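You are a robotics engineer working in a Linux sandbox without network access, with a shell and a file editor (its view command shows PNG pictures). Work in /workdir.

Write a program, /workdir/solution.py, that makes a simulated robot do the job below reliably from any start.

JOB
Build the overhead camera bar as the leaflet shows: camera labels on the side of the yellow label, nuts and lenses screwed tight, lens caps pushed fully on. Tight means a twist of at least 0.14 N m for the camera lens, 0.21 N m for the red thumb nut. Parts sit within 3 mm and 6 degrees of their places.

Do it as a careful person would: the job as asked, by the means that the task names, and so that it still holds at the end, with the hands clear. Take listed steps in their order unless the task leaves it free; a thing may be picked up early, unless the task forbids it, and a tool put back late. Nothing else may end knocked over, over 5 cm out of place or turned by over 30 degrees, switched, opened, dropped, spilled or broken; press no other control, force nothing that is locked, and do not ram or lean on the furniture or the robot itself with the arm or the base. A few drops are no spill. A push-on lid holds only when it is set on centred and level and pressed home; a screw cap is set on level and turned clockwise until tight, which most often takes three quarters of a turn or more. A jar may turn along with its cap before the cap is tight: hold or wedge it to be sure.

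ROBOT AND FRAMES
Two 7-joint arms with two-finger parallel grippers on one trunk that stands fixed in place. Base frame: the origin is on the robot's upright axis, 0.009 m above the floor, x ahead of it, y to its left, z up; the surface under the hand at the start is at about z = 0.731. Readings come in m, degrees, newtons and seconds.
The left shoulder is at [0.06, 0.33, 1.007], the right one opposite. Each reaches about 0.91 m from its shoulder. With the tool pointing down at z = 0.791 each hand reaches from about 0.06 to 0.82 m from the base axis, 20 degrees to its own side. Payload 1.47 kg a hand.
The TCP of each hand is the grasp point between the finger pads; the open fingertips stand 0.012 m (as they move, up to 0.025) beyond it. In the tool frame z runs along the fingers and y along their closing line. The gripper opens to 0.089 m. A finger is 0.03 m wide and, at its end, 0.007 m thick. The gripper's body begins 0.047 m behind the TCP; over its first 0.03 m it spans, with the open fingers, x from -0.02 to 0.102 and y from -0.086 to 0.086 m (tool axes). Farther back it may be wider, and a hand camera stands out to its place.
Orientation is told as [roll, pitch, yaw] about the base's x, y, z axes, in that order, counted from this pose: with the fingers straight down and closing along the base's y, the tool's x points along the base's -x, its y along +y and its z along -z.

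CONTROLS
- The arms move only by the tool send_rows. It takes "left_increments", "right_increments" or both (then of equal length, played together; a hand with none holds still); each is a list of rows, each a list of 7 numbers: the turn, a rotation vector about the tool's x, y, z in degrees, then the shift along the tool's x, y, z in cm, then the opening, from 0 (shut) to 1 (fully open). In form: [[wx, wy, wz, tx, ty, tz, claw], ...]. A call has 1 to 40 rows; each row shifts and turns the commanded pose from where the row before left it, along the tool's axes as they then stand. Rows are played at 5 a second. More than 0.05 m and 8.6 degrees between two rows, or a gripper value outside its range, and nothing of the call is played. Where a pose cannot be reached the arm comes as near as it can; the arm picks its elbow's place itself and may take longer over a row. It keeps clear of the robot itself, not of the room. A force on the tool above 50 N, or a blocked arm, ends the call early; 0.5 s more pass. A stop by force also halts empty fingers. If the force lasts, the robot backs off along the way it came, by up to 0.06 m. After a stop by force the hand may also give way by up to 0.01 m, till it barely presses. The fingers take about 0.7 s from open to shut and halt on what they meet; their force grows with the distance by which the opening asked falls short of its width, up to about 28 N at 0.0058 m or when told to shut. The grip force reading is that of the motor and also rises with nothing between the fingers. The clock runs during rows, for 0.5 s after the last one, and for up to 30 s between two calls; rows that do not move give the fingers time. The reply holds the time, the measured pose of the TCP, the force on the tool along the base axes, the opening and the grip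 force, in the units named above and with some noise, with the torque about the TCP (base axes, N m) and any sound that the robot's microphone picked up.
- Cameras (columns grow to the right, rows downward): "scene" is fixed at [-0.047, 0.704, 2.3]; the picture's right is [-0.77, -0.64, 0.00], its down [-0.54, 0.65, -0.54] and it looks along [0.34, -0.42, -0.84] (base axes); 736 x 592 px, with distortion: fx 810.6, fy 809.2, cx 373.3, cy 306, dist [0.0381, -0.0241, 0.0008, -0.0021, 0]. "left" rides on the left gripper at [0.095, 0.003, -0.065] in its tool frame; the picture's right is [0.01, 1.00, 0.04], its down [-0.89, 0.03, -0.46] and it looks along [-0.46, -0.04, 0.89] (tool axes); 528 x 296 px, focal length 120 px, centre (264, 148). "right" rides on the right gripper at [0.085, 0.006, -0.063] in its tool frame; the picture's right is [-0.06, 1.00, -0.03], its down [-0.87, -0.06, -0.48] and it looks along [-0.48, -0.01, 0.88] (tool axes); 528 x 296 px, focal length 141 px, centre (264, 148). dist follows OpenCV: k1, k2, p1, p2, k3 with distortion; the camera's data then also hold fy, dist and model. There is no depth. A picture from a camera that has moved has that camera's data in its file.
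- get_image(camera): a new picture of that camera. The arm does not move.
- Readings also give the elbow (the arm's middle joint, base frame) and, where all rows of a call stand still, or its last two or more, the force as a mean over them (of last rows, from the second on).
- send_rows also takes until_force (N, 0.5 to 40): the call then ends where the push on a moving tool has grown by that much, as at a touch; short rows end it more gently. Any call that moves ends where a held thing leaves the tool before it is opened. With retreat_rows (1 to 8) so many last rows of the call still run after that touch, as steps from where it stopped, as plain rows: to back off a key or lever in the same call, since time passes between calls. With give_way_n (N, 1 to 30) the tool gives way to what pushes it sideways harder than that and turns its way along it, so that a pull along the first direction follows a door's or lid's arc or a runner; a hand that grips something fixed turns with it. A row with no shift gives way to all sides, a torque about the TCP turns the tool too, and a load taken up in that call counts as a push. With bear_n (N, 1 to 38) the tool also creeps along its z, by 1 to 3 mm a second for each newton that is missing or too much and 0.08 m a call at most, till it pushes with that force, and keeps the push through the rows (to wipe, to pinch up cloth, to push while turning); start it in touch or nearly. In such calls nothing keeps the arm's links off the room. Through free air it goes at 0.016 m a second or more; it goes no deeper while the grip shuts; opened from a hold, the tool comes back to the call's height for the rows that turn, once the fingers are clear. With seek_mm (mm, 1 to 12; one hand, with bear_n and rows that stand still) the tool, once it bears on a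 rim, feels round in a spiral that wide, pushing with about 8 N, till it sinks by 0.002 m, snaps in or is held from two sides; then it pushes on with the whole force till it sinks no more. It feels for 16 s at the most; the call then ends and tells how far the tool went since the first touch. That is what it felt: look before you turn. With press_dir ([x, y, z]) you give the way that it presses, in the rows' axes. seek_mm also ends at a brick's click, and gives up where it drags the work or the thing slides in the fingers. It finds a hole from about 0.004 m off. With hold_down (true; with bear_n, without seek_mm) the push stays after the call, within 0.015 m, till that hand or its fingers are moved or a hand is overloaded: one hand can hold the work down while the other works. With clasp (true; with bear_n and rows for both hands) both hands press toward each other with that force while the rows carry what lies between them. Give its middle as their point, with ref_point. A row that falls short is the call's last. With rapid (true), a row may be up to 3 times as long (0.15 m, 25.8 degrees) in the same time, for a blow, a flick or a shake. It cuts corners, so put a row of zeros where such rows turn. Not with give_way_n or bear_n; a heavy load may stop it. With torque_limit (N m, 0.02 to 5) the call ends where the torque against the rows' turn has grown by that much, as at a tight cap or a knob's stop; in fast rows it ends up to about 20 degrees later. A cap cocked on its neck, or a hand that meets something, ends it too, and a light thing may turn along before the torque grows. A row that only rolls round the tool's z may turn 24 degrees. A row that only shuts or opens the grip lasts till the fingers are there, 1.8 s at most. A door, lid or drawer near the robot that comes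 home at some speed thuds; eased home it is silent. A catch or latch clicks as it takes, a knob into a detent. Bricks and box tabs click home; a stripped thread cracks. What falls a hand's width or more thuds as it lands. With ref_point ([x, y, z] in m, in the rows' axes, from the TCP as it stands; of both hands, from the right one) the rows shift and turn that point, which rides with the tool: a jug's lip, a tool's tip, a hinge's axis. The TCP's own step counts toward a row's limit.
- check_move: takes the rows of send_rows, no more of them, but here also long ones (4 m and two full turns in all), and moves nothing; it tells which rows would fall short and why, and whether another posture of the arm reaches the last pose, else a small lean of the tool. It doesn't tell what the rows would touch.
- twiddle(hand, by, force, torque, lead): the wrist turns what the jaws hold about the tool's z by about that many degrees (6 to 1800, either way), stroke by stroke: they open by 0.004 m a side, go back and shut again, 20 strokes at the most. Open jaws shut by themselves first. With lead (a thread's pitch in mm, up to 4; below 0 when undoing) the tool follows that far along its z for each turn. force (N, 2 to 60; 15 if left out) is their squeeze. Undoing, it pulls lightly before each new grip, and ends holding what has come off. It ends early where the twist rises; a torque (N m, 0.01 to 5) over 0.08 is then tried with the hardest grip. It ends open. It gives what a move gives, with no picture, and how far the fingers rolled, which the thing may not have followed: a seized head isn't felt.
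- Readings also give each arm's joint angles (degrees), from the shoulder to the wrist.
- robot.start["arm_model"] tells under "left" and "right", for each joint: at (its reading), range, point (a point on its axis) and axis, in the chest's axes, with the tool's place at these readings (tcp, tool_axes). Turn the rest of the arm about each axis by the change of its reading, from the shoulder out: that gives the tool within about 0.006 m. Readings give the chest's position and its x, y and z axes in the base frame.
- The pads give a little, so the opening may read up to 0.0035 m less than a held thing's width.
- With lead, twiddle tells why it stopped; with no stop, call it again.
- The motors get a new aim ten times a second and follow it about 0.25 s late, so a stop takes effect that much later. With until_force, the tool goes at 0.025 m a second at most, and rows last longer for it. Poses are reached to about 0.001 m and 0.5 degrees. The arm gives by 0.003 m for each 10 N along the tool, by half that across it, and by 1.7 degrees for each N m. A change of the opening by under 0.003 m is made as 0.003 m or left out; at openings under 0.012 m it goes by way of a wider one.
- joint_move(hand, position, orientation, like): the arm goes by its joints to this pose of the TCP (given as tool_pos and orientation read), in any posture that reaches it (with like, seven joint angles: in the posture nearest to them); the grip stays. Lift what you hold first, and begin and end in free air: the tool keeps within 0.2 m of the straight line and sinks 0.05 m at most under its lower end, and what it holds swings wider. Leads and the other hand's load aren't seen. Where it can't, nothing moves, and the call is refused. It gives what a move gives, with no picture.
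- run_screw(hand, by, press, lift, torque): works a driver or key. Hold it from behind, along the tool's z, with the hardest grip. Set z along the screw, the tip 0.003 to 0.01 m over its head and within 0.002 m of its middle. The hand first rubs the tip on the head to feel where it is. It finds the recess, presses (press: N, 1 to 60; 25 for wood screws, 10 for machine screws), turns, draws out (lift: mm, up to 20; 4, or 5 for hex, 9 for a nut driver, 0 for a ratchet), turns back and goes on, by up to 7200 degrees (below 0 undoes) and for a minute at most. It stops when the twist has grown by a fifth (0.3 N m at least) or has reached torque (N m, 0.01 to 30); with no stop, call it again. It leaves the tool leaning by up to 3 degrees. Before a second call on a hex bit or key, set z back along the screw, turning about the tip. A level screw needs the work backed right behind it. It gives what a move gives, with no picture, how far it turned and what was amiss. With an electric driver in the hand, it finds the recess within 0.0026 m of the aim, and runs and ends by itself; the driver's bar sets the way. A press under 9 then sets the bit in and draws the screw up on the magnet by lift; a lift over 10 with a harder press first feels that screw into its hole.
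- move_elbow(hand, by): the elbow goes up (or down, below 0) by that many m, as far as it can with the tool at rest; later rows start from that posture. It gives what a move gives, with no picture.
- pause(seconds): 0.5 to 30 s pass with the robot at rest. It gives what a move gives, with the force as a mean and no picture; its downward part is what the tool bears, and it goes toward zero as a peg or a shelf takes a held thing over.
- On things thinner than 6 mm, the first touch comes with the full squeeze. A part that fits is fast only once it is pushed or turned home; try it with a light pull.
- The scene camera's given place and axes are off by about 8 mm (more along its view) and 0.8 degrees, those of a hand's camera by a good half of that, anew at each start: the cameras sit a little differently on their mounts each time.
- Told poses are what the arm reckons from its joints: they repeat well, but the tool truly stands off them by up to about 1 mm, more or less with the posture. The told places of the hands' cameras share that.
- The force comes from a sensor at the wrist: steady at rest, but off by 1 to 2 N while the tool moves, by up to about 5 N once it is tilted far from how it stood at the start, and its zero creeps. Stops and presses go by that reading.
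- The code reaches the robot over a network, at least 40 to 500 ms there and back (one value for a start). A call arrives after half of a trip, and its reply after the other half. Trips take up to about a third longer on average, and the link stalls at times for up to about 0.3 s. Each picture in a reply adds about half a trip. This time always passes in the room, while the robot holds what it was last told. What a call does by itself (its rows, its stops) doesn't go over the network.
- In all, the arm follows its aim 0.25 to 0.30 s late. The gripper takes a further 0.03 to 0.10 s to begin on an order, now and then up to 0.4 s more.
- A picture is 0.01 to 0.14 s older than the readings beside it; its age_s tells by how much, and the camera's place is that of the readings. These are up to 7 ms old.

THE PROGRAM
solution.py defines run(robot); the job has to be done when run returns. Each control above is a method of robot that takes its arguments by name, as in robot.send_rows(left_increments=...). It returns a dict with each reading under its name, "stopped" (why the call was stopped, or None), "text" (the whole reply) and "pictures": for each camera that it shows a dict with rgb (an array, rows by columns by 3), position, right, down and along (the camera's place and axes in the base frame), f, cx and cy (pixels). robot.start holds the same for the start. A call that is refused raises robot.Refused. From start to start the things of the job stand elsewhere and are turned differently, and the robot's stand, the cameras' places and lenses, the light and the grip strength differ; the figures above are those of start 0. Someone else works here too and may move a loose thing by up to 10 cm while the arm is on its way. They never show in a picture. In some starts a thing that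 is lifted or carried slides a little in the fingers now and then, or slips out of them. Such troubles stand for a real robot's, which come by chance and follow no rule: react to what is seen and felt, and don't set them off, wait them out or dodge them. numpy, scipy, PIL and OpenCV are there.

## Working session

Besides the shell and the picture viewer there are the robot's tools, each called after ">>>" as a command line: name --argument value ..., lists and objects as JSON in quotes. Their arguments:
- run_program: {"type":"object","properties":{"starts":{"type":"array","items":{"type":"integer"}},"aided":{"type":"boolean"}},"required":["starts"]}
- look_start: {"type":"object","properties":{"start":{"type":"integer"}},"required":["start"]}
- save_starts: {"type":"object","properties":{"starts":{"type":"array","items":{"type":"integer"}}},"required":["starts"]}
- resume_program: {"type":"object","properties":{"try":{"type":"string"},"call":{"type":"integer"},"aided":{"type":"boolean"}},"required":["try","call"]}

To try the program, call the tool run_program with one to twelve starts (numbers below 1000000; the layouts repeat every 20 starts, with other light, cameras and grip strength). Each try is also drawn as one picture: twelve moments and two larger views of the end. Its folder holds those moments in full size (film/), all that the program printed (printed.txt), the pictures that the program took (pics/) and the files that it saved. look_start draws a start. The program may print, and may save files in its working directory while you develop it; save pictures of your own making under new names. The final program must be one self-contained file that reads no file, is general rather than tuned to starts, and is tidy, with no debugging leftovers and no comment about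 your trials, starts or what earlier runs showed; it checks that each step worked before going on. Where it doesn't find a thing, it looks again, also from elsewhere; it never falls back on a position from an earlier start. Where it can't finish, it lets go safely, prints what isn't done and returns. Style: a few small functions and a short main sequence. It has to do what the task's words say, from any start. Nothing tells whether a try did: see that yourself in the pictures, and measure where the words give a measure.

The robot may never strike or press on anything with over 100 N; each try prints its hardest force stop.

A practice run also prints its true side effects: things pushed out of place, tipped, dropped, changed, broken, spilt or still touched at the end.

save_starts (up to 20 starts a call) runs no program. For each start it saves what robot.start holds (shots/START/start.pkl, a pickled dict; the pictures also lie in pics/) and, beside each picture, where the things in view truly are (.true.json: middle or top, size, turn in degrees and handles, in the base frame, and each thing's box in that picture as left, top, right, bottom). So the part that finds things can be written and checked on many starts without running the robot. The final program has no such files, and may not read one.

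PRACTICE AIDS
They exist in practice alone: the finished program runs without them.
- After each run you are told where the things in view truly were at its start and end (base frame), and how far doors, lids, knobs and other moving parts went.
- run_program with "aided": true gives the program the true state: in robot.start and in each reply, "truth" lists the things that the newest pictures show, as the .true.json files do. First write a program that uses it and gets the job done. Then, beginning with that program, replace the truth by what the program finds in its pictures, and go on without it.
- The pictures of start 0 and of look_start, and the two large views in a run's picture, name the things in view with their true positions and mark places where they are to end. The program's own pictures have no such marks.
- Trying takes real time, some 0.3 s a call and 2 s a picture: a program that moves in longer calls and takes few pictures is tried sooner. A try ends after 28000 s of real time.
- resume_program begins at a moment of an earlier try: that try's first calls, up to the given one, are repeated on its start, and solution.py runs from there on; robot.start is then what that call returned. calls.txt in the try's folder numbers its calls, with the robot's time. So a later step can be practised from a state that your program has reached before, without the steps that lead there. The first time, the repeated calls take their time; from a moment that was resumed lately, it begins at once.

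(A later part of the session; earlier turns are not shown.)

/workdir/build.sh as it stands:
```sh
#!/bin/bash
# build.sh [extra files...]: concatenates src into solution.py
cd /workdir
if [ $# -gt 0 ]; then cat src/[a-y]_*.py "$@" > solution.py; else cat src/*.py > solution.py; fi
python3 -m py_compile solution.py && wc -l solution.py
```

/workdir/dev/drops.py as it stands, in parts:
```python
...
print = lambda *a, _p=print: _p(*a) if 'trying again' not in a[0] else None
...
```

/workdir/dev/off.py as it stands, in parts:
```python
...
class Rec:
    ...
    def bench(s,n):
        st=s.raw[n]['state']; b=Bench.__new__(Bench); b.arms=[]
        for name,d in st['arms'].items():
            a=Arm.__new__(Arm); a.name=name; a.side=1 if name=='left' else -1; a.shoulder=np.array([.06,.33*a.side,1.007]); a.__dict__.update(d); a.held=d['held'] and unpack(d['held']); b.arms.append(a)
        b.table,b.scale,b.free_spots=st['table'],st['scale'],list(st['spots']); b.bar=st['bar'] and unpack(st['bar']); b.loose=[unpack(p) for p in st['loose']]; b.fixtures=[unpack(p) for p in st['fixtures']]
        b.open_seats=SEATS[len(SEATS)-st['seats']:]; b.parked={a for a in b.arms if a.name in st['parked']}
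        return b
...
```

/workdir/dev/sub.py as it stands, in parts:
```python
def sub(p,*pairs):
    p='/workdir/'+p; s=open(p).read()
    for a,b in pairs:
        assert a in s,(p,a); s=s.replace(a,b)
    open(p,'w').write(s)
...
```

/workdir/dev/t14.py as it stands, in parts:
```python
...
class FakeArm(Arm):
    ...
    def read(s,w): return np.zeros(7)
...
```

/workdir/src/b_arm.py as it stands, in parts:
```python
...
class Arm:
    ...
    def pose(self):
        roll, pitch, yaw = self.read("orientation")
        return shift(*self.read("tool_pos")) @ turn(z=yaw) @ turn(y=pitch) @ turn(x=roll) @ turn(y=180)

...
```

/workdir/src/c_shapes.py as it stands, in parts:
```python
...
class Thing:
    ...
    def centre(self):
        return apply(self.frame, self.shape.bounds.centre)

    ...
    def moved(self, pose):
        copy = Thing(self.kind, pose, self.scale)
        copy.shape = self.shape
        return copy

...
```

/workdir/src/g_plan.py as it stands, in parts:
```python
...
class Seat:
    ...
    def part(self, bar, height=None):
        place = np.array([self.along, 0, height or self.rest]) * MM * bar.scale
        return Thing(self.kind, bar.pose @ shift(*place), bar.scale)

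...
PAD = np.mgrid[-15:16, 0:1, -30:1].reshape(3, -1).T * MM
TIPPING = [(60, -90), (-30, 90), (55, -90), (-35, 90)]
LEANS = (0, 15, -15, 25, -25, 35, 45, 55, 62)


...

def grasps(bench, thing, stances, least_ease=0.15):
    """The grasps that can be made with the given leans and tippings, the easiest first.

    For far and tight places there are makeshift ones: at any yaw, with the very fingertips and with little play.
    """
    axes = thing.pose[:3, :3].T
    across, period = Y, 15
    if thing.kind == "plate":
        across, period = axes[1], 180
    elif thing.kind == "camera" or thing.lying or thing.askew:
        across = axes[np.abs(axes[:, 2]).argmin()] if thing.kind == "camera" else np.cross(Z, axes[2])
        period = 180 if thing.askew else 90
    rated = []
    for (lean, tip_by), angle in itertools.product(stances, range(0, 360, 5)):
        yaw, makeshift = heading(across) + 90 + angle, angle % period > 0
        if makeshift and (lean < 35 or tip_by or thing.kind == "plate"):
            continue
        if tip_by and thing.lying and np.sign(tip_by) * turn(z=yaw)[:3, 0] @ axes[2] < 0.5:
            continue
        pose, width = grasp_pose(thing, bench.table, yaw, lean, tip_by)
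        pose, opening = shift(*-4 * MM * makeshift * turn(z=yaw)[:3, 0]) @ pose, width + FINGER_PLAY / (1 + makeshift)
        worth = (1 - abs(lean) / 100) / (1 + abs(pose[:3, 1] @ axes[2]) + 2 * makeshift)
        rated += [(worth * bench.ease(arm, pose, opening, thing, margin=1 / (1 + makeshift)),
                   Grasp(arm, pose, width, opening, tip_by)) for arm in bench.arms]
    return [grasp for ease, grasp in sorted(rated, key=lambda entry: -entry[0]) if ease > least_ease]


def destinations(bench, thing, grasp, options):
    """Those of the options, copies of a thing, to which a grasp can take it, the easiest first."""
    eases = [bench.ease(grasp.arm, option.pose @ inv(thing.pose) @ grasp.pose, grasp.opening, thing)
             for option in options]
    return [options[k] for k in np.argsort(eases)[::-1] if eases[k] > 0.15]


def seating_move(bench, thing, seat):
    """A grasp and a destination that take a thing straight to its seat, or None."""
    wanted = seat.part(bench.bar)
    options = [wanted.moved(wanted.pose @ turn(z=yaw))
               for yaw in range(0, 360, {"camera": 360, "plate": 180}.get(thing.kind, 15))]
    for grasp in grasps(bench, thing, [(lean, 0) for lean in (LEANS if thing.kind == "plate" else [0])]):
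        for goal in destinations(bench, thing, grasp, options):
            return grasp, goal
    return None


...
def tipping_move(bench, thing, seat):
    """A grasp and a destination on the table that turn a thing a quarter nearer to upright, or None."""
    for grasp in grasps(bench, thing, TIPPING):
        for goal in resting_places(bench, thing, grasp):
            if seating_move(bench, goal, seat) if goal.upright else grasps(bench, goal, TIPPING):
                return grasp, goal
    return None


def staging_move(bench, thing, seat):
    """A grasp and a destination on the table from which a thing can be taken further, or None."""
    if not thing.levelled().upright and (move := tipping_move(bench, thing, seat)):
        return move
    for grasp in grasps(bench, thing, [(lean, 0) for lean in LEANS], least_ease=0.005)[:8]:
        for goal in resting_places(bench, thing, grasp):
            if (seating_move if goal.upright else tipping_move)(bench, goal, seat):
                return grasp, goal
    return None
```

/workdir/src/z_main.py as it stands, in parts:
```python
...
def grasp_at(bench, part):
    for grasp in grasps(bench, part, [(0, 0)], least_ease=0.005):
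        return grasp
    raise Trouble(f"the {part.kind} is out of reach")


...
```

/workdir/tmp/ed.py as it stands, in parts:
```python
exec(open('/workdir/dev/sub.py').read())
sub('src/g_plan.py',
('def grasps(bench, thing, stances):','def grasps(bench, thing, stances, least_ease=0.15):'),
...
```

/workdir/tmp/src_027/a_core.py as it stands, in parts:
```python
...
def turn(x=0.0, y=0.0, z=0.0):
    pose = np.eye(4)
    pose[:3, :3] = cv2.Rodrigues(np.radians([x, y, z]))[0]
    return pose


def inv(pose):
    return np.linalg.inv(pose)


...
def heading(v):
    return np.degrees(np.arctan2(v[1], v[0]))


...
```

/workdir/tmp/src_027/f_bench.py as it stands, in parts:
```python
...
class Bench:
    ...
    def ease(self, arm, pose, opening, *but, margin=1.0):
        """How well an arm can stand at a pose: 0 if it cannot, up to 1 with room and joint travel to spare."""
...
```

```bash
cd /workdir && cat dev/t15.py dev/log.py dev/drops.py dev/par.sh dev/sub.py
```

```text
import sys
s=open('/workdir/dev/t14.py').read()
s=s.replace("for n in map(int,sys.argv[1:]):","""_g=Bench.go_over
def g2(self,arm,goal):
    try: _g(self,arm,goal)
    except Trouble:
        goal=at_height(goal,self.table+CRUISE)
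        print(arm.name,'from',arm.aim[:3,3],arm.yaw(arm.aim),np.round(arm.joints(arm.aim)),'to',goal[:3,3],arm.yaw(goal),np.round(arm.joints(goal)))
        stops=[arm.drawn_in(arm.aim), arm.drawn_in(goal), goal]
        for leg in zip([arm.aim]+stops,stops): print('   ',''.join('.' if self.is_free(arm,p) else 'o' if arm.joints(p,.25) else ' J%.3f'%norm((p[:3,3]-WRIST_DROP*p[:3,2])[:2]) for p in arm.way(*leg)))
        raise
Bench.go_over=g2
for n in map(int,sys.argv[1:]):""")
exec(s)


# ---------------- dev logging
import pickle, time, traceback
np.set_printoptions(precision=1, suppress=True, linewidth=250)
_N = {'camera bar':'bar','clamp plate':'plate','blue camera':'camera','ring light':'ring light','orange lens cap':'cap','bar spacer':'spacer','camera lens':'lens','red thumb nut':'nut'}
_S = dict(n=2, bench=None, truth=[], clock=0, calls=0, depth=0)
def log(*a):
    with open('log.txt', 'a') as f: print('%6.1f c%d p%d' % (_S['clock'], _S['calls'], _S['n']), *a, file=f)
def vs_truth(t):
    ts = [u for u in _S['truth'] if _N.get(u['name']) == t.kind]
    if not ts: return ''
    u = min(ts, key=lambda u: norm(u['centre'] - t.centre))
    c = t.centre if t.kind != 'bar' else t.pose[:3, 3] + u['size'][2] / 2 * Z
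    return 'err %s yaw %.0f tilt %s' % ((c - u['centre']) * 1000, wrap(heading(t.pose[:, 0]) - u['yaw']) if t.kind in SQUARE else 0, u['tilt'])
def desc(t): return '%s %s up%.0f h%.0f sc%.2f' % (t.kind, t.centre * 1000, t.pose[2, 2], heading(t.pose[:, 2 if t.lying else 0]), t.score)
def pack(t): return (t.kind, t.pose.copy(), t.scale, [(s.centre, s.half, s.corner, s.colour) for s in t.shape.solids] if t.kind == 'bar' else None)
def state(b):
    return dict(table=b.table, scale=b.scale, bar=b.bar and pack(b.bar), loose=[pack(t) for t in b.loose], fixtures=[pack(t) for t in b.fixtures], spots=np.array(b.free_spots), seats=len(b.open_seats), parked=[a.name for a in b.parked], calls=_S['calls'],
                arms={a.name: dict(mount=a.mount, mount_error=a.mount_error, calibrated=a.calibrated, white=a.white, claw=a.claw, aim=a.aim, held=a.held and pack(a.held)) for a in b.arms})
class Spy:
    def __init__(s, robot): s.robot = robot; s.start = robot.start; s.Refused = robot.Refused
    def __getattr__(s, name):
        def f(**k):
            _S['calls'] += 1
            r = getattr(s.robot, name)(**k); _S['clock'] = r.get('clock', _S['clock'])
            if name == 'get_image':
                _S['n'] += 1; _S['truth'] = r.get('truth') or []
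                if b := _S['bench']:
                    a = [a for a in b.arms if a.name == k['camera']][0]; p = dict(r['pictures'][a.name]); del p['rgb']
                    with open('views.pkl', 'ab') as o: pickle.dump(dict(p, n=_S['n'], cam=a.name, opening=a.read('opening'), truth=_S['truth'], state=state(b)), o)
            else:
                h = k.get('hand') or ('left' if 'left_increments' in k else 'right')
                if r.get('sound') or name == 'twiddle' or 'bear_n' in k or (r['stopped'] and 'as much as was asked' not in r['stopped']):
                    log('  !', name, r['stopped'], r.get('sound', ''), r.get('fingers rolled', ''), np.array(r[h + '_tool_pos']) * 1000, r[h + '_force'], r[h + '_opening'])
            return r
        return f
def hook(owner, name, after=None, before=None):
    inner = getattr(owner, name) if owner else globals()[name]
    def f(*a, **k):
        if before: before(*a, **k)
        try: r = inner(*a, **k)
        except Trouble as e:
            if not hasattr(e, 'told'): e.told = 1; log('TROUBLE in', name, e)
            raise
        if after: after(r, *a, **k)
        return r
    f.__name__ = name
    setattr(owner, name, f) if owner else globals().__setitem__(name, f)
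hook(Bench, '__init__', lambda r, b, *a: _S.update(bench=b))
hook(Bench, 'survey', lambda r, b, *a: log('survey table %.1f scale %.4f' % (b.table * 1000, b.scale), len(b.loose), *['\n      ' + desc(t) for t in b.things[:-2]]))
hook(Bench, 'touch_table', lambda r, b: log('touched %.1f' % (b.table * 1000)), lambda b: log('seen %.1f' % (b.table * 1000)))
hook(Bench, 'inspect', lambda r, b, t, *a, **k: log('inspect', desc(t), vs_truth(t)))
hook(Bench, 'go_over')
hook(Arm, 'move', lambda r, a, *k: norm((a.pose - a.aim)[:3, 3]) > .003 and log('  LAG', (a.pose - a.aim)[:3, 3] * 1000, a.read('joint angles')))
hook(Bench, 'add_to_bar', lambda r, b, s: (log('DONE', s.kind, s.along), pickle.dump(state(b), open('state%d.pkl' % _S['calls'], 'wb'))))
hook(None, 'approach', lambda r, b, a, p, t, c: log(' approach', (r.centre - t.centre) @ a.aim[:3, :3] * 1000, 'sc%.2f' % r.score))
hook(None, 'pick', lambda r, b, t, g: log(' picked', g.arm.name, 'lean %.0f' % np.degrees(np.arcsin(g.pose[2, 0])), g.tip_by, 'w %.1f/%.1f' % (g.arm.read('opening') * 1000, g.width * 1000), g.arm.read('force'), 'J', g.arm.read('joint angles')))
hook(None, 'look_in_hand', lambda r, a, *t: log('  hold', r[1].centre * 1000, 'sc%.2f' % r[1].score, vs_truth(r[1].moved(r[0].tool @ r[1].pose))))
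hook(None, 'insert', lambda r, a, e, z, p: log('  in %.1f' % (1000 * (a.pose[2, 3] - z)), a.read('force')), lambda a, e, z, p: (_S.update(depth=z), log('  bar', desc(_S['bench'].bar), vs_truth(_S['bench'].bar), 'lag', (a.pose - a.aim)[:3, 3] * 1000, a.read('force'))))
hook(Arm, 'wiggle', lambda r, a, *k: log('  wiggled at %.1f' % (1000 * (a.pose[2, 3] - _S['depth'])), a.read('force')))
for _f in ('mount', 'place', 'screw_tight', 'press_home', 'put_in_seat', 'set_down'): hook(None, _f)
_run = run
def run(robot):
    t0 = time.time()
    try: _run(Spy(robot))
    except Exception: log(traceback.format_exc()); print(traceback.format_exc()[-600:])
    print('end clock', _S['clock'], 'real', round(time.time() - t0), 'cpu', round(time.process_time()))
# ---------------- dev: forced drops
_D = dict(rng=None, at=None, done=set())
def _arm_drop(r, b, t, g):
    _D['rng'] = _D['rng'] or np.random.default_rng(int(b.table * 1e7))
    key, rng = b.open_seats[0], _D['rng']
    _D['at'] = None
    if key not in _D['done'] and rng.random() < 0.55:
        _D['at'] = [rng.choice(['lift', 'cruise', 'lower'], p=[.3, .45, .25]), rng.uniform(.45, 1)]
hook(None, 'pick', _arm_drop)
_play = Arm.play
def _dropping_play(self, poses, **k):
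    if self.held and _D['at'] and len(poses) > 3:
        d = poses[-1][:3, 3] - self.aim[:3, 3]
        phase = 'lift' if d[2] > .03 else 'lower' if d[2] < -.02 else 'cruise' if norm(d) > .03 else ''
        if phase == _D['at'][0]:
            n = max(int(len(poses) * _D['at'][1]), 2); _D['at'] = None; _D['done'].add(_S['bench'].open_seats[0])
            chain = [self.aim] + poses[:n]; claw = float((self.read('opening') + .008) / FULL_OPENING)
            rows = [[*turn_between(a, b).tolist(), *(100 * (inv(a) @ b)[:3, 3]).tolist(), 0. if i < n - 2 else claw] for i, (a, b) in enumerate(zip(chain, chain[1:]))]
            self.call('send_rows', **{self.name + '_increments': rows}); self.aim = chain[-1]; self.claw = claw
            log('DROP', self.held.kind, phase, self.pose[:3, 3] * 1000)
            _S['bench'].lift(self); self.set_opening(0)
            return 'dropped'
    return _play(self, poses, **k)
Arm.play = _dropping_play
print = lambda *a, _p=print: _p(*a) if 'trying again' not in a[0] else None
def _run(robot):
    bench = Bench(robot, SEATS); fails = 0
    insist(bench, Bench.survey); insist(bench, Bench.inspect, bench.bar)
    for seat in SEATS:
        try: insist(bench, mount, seat)
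        except Trouble as e:
            log('FAILED', seat, e); print('FAILED', seat.kind, e); bench.open_seats.remove(seat); fails += 1
            if fails > 1 or seat.kind in ('camera', 'plate', 'lens'): break
        if _S['clock'] > 5500: print('time'); break
    for a in bench.arms: bench.park(a)
#!/bin/bash
# par.sh script args...: runs the script on two halves of the args
s=$1; shift; a=("$@"); h=$(( (${#a[@]}+1)/2 )); export OMP_NUM_THREADS=1 OPENBLAS_NUM_THREADS=1
python3 $s "${a[@]:0:$h}" > /workdir/tmp/a.txt 2>&1 & python3 $s "${a[@]:$h}" > /workdir/tmp/b.txt 2>&1; wait; cat /workdir/tmp/a.txt /workdir/tmp/b.txt
def sub(p,*pairs):
    p='/workdir/'+p; s=open(p).read()
    for a,b in pairs:
        assert a in s,(p,a); s=s.replace(a,b)
    open(p,'w').write(s)
def cut(p,a,b,new):
    """replace from the start of a up to (not including) b"""
    p='/workdir/'+p; s=open(p).read(); i=s.index(a); j=s.index(b,i) if b else len(s)
    open(p,'w').write(s[:i]+new+s[j:])
```

```bash
cd /workdir && cat dev/t14.py; cat > dev/t17.py <<'EOF'
import sys
s=open('/workdir/dev/t14.py').read()
s=s.replace("for n in map(int,sys.argv[1:]):","""_sm=seating_move
def seating_move(bench,thing,seat):
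    if thing.kind=='plate':
        wanted = seat.part(bench.bar)
        options = [wanted.moved(wanted.pose @ turn(z=yaw)) for yaw in (0,180)]
        print('plate at',thing.centre.round(3),round(heading(thing.pose[:,0])),'bar',bench.bar.centre.round(3),round(heading(bench.bar.pose[:,0])))
        for g in grasps(bench, thing, [(lean, 0) for lean in LEANS],0.001)[:12]:
            print('  ',g.arm.name,'lean %.0f'%np.degrees(np.arcsin(g.pose[2,0])),'%.2f'%bench.ease(g.arm,g.pose,g.opening,thing),['%.2f'%bench.ease(g.arm,o.pose@inv(thing.pose)@g.pose,g.opening,thing) for o in options])
    return _sm(bench,thing,seat)
for n in map(int,sys.argv[1:]):""")
exec(s)
EOF
./build.sh; time dev/par.sh dev/t17.py 2 9 13 0
```

```text
# planning-only test on the truth of saved starts
exec(open('/workdir/dev/off.py').read()); exec(open('/workdir/src/z_main.py').read())
import json
class FakeArm(Arm):
    def __init__(s,name):
        s.name=name; s.side=1 if name=='left' else -1; s.shoulder=np.array([.06,.33*s.side,1.007]); s.claw=1.; s.held=None
        s.aim=tool_pose([.42,.2*s.side,1.02],180); s.mount=shift(.09,0,-.063); s.rows=0
    def move(s,g,step=.03): s.rows+=len(s.way(s.aim,g,step))+3; s.aim=g
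    def swing(s,g): s.aim=g; s.rows+=15
    def read(s,w): return np.zeros(7)
    def look(s): s.rows+=3; return 1
def bench_from(n):
    T={}
    for f in glob.glob(f'/workdir/shots/{n}/pics/*.true.json'):
        for t in json.load(open(f))['things']: T[t['name'],tuple(t['centre'])]=t
    v=types.SimpleNamespace(raw={'truth':list(T.values())}); things=truth_things([v])
    b=Bench.__new__(Bench); b.arms=[FakeArm('left'),FakeArm('right')]; b.parked=set(); b.open_seats=list(SEATS)
    b.bar=[t for t in things if t.kind=='bar'][0]; b.table,b.scale=b.bar.foot,b.bar.scale; b.loose=[t for t in things if t is not b.bar]
    b.fixtures=[Thing('plate rest',t.pose,b.scale) for t in things if t.kind=='plate']
    sp=[np.array([x,y,b.table]) for x in np.arange(.35,.7,.05) for y in np.arange(-.5,.5,.05)]
    b.free_spots=sorted([p for p in sp if all(t.distance(p+.01*Z)>.065 for t in things)],key=lambda p:norm(p[:2]-(.42,0)))[:25]
    return b
for n in map(int,sys.argv[1:]):
    b=bench_from(n); out=[]; t0=time.time()
    for seat in SEATS:
        parts=[t for t in b.loose if t.kind==seat.kind]; o=seat.kind[:3]
        if parts:
            thing=min(parts,key=lambda p:norm(p.centre-seat.part(b.bar).centre))
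            for _ in range(5):
              try:
                k=len(b.look_round(thing)); o+='' if k==3 else f'(v{k})'
                if seat.holds(thing,b.bar): break
                se=thing.upright and seating_move(b,thing,seat); mv=se or staging_move(b,thing,seat)
                if not mv: o+=' NOPLAN %s'%thing.centre; break
                g,goal=mv; a=g.arm; o+=' %s%d'%(a.name[0],round(np.degrees(np.arcsin(g.pose[2, 0]))))+'t'*bool(g.tip_by)
                a.claw=g.opening/FULL_OPENING; b.go_over(a,g.pose); a.move(g.pose); b.loose.remove(thing); a.held=thing.moved(inv(g.pose)@thing.pose)
                p=goal.pose@inv(a.held.pose); b.go_over(a,p); a.move(p); a.held=None; b.loose.append(goal); thing=goal
              except Trouble as e:
                o+=' TROUBLE '+str(e)
                for a in b.arms: a.held=None
                break
            out.append(o)
        b.add_to_bar(seat)
    print(n,'%.0fs'%(time.time()-t0),'sim %.0f'%(sum(a.rows for a in b.arms)*.2),'|'.join(out),flush=True)
1447 solution.py
plate at [0.691 0.07  0.749] 92 bar [0.612 0.075 0.772] -90
   right lean -25 0.20 ['0.00', '0.52']
   right lean 35 0.21 ['0.00', '0.52']
   right lean 25 0.14 ['0.00', '0.57']
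   right lean 45 0.19 ['0.00', '0.47']
   left lean 0 0.08 ['0.46', '0.61']
   left lean 0 0.06 ['0.61', '0.46']
   left lean 15 0.03 ['0.41', '0.56']
   left lean 25 0.03 ['0.39', '0.52']
   left lean -15 0.02 ['0.64', '0.53']
   left lean 35 0.02 ['0.38', '0.47']
   left lean 45 0.02 ['0.00', '0.43']
plate at [0.691 0.07  0.749] 92 bar [0.612 0.075 0.772] -90
   right lean -25 0.20 ['0.00', '0.52']
   right lean 35 0.21 ['0.00', '0.52']
   right lean 25 0.14 ['0.00', '0.57']
   right lean 45 0.19 ['0.00', '0.47']
   left lean 0 0.08 ['0.46', '0.61']
   left lean 0 0.06 ['0.61', '0.46']
   left lean 15 0.03 ['0.41', '0.56']
   left lean 25 0.03 ['0.39', '0.52']
   left lean -15 0.02 ['0.64', '0.53']
   left lean 35 0.02 ['0.38', '0.47']
   left lean 45 0.02 ['0.00', '0.43']
plate at [0.691 0.07  0.749] 92 bar [0.612 0.075 0.772] -90
   right lean -25 0.20 ['0.00', '0.52']
   right lean 35 0.21 ['0.00', '0.52']
   right lean 25 0.14 ['0.00', '0.57']
   right lean 45 0.19 ['0.00', '0.47']
   left lean 0 0.08 ['0.46', '0.61']
   left lean 0 0.06 ['0.61', '0.46']
   left lean 15 0.03 ['0.41', '0.56']
   left lean 25 0.03 ['0.39', '0.52']
   left lean -15 0.02 ['0.64', '0.53']
   left lean 35 0.02 ['0.38', '0.47']
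   left lean 45 0.02 ['0.00', '0.43']
plate at [0.691 0.07  0.749] 92 bar [0.612 0.075 0.772] -90
   right lean -25 0.20 ['0.00', '0.52']
   right lean 35 0.21 ['0.00', '0.52']
   right lean 25 0.14 ['0.00', '0.57']
   right lean 45 0.19 ['0.00', '0.47']
   left lean 0 0.08 ['0.46', '0.61']
   left lean 0 0.06 ['0.61', '0.46']
   left lean 15 0.03 ['0.41', '0.56']
   left lean 25 0.03 ['0.39', '0.52']
   left lean -15 0.02 ['0.64', '0.53']
   left lean 35 0.02 ['0.38', '0.47']
   left lean 45 0.02 ['0.00', '0.43']
2 10s sim 815 cam l15 l0|cam l0|cam l0|spa l0|spa l0|pla NOPLAN [0.691  0.07   0.7491]|len r0 r-30t l0|len l-30t l0|len l-30t r0|rin r0 l0|rin l0|rin r0|cap r0 l0|cap r0|cap r0
plate at [ 0.786 -0.112  0.758] 80 bar [ 0.633 -0.123  0.778] -86
   right lean 35 0.79 ['0.38', '0.44']
   right lean 45 0.74 ['0.37', '0.40']
   right lean 55 0.69 ['0.38', '0.37']
   right lean 62 0.66 ['0.00', '0.01']
9 7s sim 897 cam l0|cam l0 r0|cam l15 r0|spa r15 l0|spa r0|pla(v2) r35|len(v2) l-30t r0|len l-30t r0|len l-30t r0|rin r0|rin r0|rin r0|cap l0|cap r0|cap r15 r0
plate at [ 0.742 -0.001  0.76 ] 91 bar [ 0.612 -0.053  0.782] -101
   left lean 35 0.79 ['0.00', '0.48']
   right lean 45 0.74 ['0.00', '0.43']
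   left lean 45 0.71 ['0.00', '0.45']
   right lean 55 0.69 ['0.00', '0.37']
   right lean 62 0.67 ['0.00', '0.00']
   left lean 55 0.52 ['0.00', '0.41']
   left lean 62 0.41 ['0.00', '0.00']
13 8s sim 918 cam l0|cam r0|cam l0 r0|spa r0|spa(v2) l25 l0|pla l35|len l0 l-30t l0|len r-30t r0|len r-30t r0|rin l0|rin r0|rin(v2) r35 r0|cap l15 l0|cap r0|cap r0
plate at [ 0.718 -0.028  0.745] 123 bar [ 0.483 -0.139  0.767] -47
   left lean 15 0.97 ['0.00', '0.45']
   left lean 25 0.74 ['0.00', '0.00']
   left lean -15 0.49 ['0.66', '0.00']
   left lean -25 0.45 ['0.00', '0.00']
   left lean 35 0.49 ['0.00', '0.00']
   left lean 45 0.41 ['0.00', '0.00']
   left lean 55 0.41 ['0.00', '0.00']
   left lean 62 0.44 ['0.00', '0.00']
0 6s sim 850 cam l0|cam l0|cam l0 r0|spa r0|spa l0|pla l15|len l-30t r0|len l15 l-30t r0|len l-30t r0|rin r0|rin r0|rin(v2) r35 r0|cap r0|cap r0|cap r0
real	0m17.214s
user	0m31.381s
sys	0m0.083s
```

```bash
cd /workdir && python3 - <<'EOF'
exec(open('/workdir/dev/sub.py').read())
sub('src/g_plan.py',
('''    for grasp in grasps(bench, thing, [(lean, 0) for lean in (LEANS if thing.kind == "plate" else [0])]):
''','''    for grasp in grasps(bench, thing, LEANING) if thing.kind == "plate" else grasps(bench, thing, STRAIGHT, EASY):
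'''),
('''TIPPING = [(60, -90), (-30, 90), (55, -90), (-35, 90)]
LEANS = (0, 15, -15, 25, -25, 35, 45, 55, 62)
''','''EASY = 0.15
# A stance is the lean of the tool, and the angle by which the thing is then tipped.
STRAIGHT, LEANING = [(0, 0)], [(lean, 0) for lean in (0, 15, -15, 25, -25, 35, 45, 55, 62)]
TIPPING = [(60, -90), (-30, 90), (55, -90), (-35, 90)]
'''),
('def grasps(bench, thing, stances, least_ease=0.15):\n    """The grasps that can be made with the given leans and tippings, the easiest first.','def grasps(bench, thing, stances, least_ease=0.005):\n    """The grasps that can be made in the given stances, the easiest first.'),
('if eases[k] > 0.15]','if eases[k] > EASY]'),
('for grasp in grasps(bench, thing, TIPPING):','for grasp in grasps(bench, thing, TIPPING, EASY):'),
('else grasps(bench, goal, TIPPING):','else grasps(bench, goal, TIPPING, EASY):'),
('grasps(bench, thing, [(lean, 0) for lean in LEANS], least_ease=0.005)[:8]','grasps(bench, thing, LEANING)[:8]'))
sub('src/z_main.py',('grasps(bench, part, [(0, 0)], least_ease=0.005)','grasps(bench, part, STRAIGHT)'))
EOF
./build.sh; time dev/par.sh dev/t15.py $(seq 0 19)
```

```text
1449 solution.py
0 6s sim 850 cam l0|cam l0|cam l0 r0|spa r0|spa l0|pla l15|len l-30t r0|len l15 l-30t r0|len l-30t r0|rin r0|rin r0|rin(v2) r35 r0|cap r0|cap r0|cap r0
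1 6s sim 847 cam l0|cam l0|cam l0|spa l0|spa l0|pla l15|len l-30t l0|len l0 l-35t l0|len l-35t l0|rin l0|rin l15 l0|rin r0|cap l0|cap r0|cap r15 l0
2 8s sim 855 cam l15 l0|cam l0|cam l0|spa l0|spa l0|pla r-25|len r0 r-30t l0|len l-30t l0|len l-30t r0|rin r0 l0|rin l0|rin r0|cap r0 l0|cap r0|cap r0
3 5s sim 776 cam l0|cam l0|cam l0|spa l0|spa l15 r0|pla r0|len l-30t l0|len l-35t l0|len l-35t l0|rin l0|rin r0|rin r0|cap l0|cap r0|cap r0
4 7s sim 828 cam l0|cam l15 l0|cam l0|spa(v2) l25 l0|spa l0|pla r0|len r0 l-30t l0|len l25 l-30t l0|len l-35t l0|rin l0|rin r0|rin r0|cap l0|cap r0|cap r0
5 6s sim 831 cam l0|cam l0|cam(v1) l45 r0|spa l0|spa l0|pla l0|len(v2) l15 l-30t l0|len l-30t l0|len l-35t l0|rin(v2) r15 l0|rin r0|rin r0|cap l0|cap r0|cap r0
6 6s sim 911 cam l0|cam l15 l0|cam l15 r0|spa r0|spa r0|pla r0|len l-30t l0|len l-30t r0|len l-30t r0|rin r0|rin r0|rin r15 r0|cap r0|cap r0|cap(v2) r55 r0
7 9s sim 992 cam r15 r0|cam(v2) l15 r0|cam(v2) l0 r0|spa(v2) r25 r0|spa l0 r0|pla r-15|len r0 l-30t r0|len l0 l-30t r0|len l-30t r0|rin r15 r0|rin r0|rin r0|cap r0|cap r0|cap r0
8 8s sim 940 cam(v2) r25 r0|cam r0|cam l0 r0|spa(v2) l15 r0|spa l0 r0|pla r0|len(v2) l0 l-30t l0|len l-30t r0|len l-15 r-30t r0|rin r0|rin r0|rin r15 r0|cap r0|cap r0|cap r0
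9 6s sim 897 cam l0|cam l0 r0|cam l15 r0|spa r15 l0|spa r0|pla(v2) r35|len(v2) l-30t r0|len l-30t r0|len l-30t r0|rin r0|rin r0|rin r0|cap l0|cap r0|cap r15 r0
10 7s sim 884 cam l0|cam l0|cam l0|spa l15 l0|spa l0|pla l15|len l-30t l0|len l0 l-30t l0|len l-30t r0|rin r25 l0|rin r0 l0|rin r0|cap l0|cap r0 l0|cap r0
11 9s sim 949 cam l0|cam l25 l0|cam l15 r0|spa l0|spa l0|pla l15|len l0 l-30t l0|len l-30t l0|len(v2) l25 l-30t r0|rin l0|rin r0 l0|rin r0|cap r15 l0|cap l0|cap(v2) r25 l0
12 8s sim 903 cam r0|cam l0|cam l15 l0|spa r15 l0|spa l0|pla l0|len l-30t l0|len l-15 r-30t r0|len l-30t l0|rin l0|rin r0|rin r0 l0|cap(v2) r0|cap r0|cap r-15 l0
13 8s sim 918 cam l0|cam r0|cam l0 r0|spa r0|spa(v2) l25 l0|pla l35|len l0 l-30t l0|len r-30t r0|len r-30t r0|rin l0|rin r0|rin(v2) r35 r0|cap l15 l0|cap r0|cap r0
14 5s sim 815 cam r0|cam r0|cam l0|spa l0|spa l0|pla r0|len(v2) r55t l0|len(v2) l25 l-30t r0|len l-30t r0|rin r0|rin r0|rin r0|cap r15 l0|cap r0|cap r0
15 5s sim 795 cam l0|cam l15 r0|cam l0|spa l0|spa l0|pla r0|len l-30t r0|len l-30t l0|len l-30t l0|rin r0|rin r0|rin r15 l0|cap r0|cap r0|cap r0
16 7s sim 910 cam l0|cam(v2) l15 r0|cam r0|spa r0|spa l0|pla r0|len l0 l-30t l0|len l0 l-30t r0|len(v2) l25 r-30t r0|rin l0|rin r0|rin r0|cap r0 l0|cap r0|cap r0
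17 9s sim 961 cam(v2) r25 r0|cam l0|cam l0|spa l0|spa l0|pla r0|len l0 l-30t l0|len l0 r-30t r0|len l25 r-30t l0|rin r0|rin r0|rin r0 l0|cap l0|cap l0|cap r-15 l0
18 7s sim 901 cam l0|cam l0|cam l15 r0|spa l0|spa l0|pla r0|len r0 l-30t l0|len l-35t l0|len r25 l-35t l0|rin r0|rin r0|rin r25 r0|cap r0|cap r0|cap r0
19 7s sim 930 cam r0|cam l0 r0|cam l0|spa l0 r0|spa(v1) l45 r0|pla l25|len r-30t r0|len r0 r-30t r0|len l-30t l0|rin r15 r0|rin r0|rin r0|cap r0|cap r0|cap(v2) r25 r0
real	1m13.686s
user	2m20.276s
sys	0m0.130s
```

```bash
cd /workdir && ./build.sh src/z_main.py dev/log.py
```

```text
1517 solution.py
```

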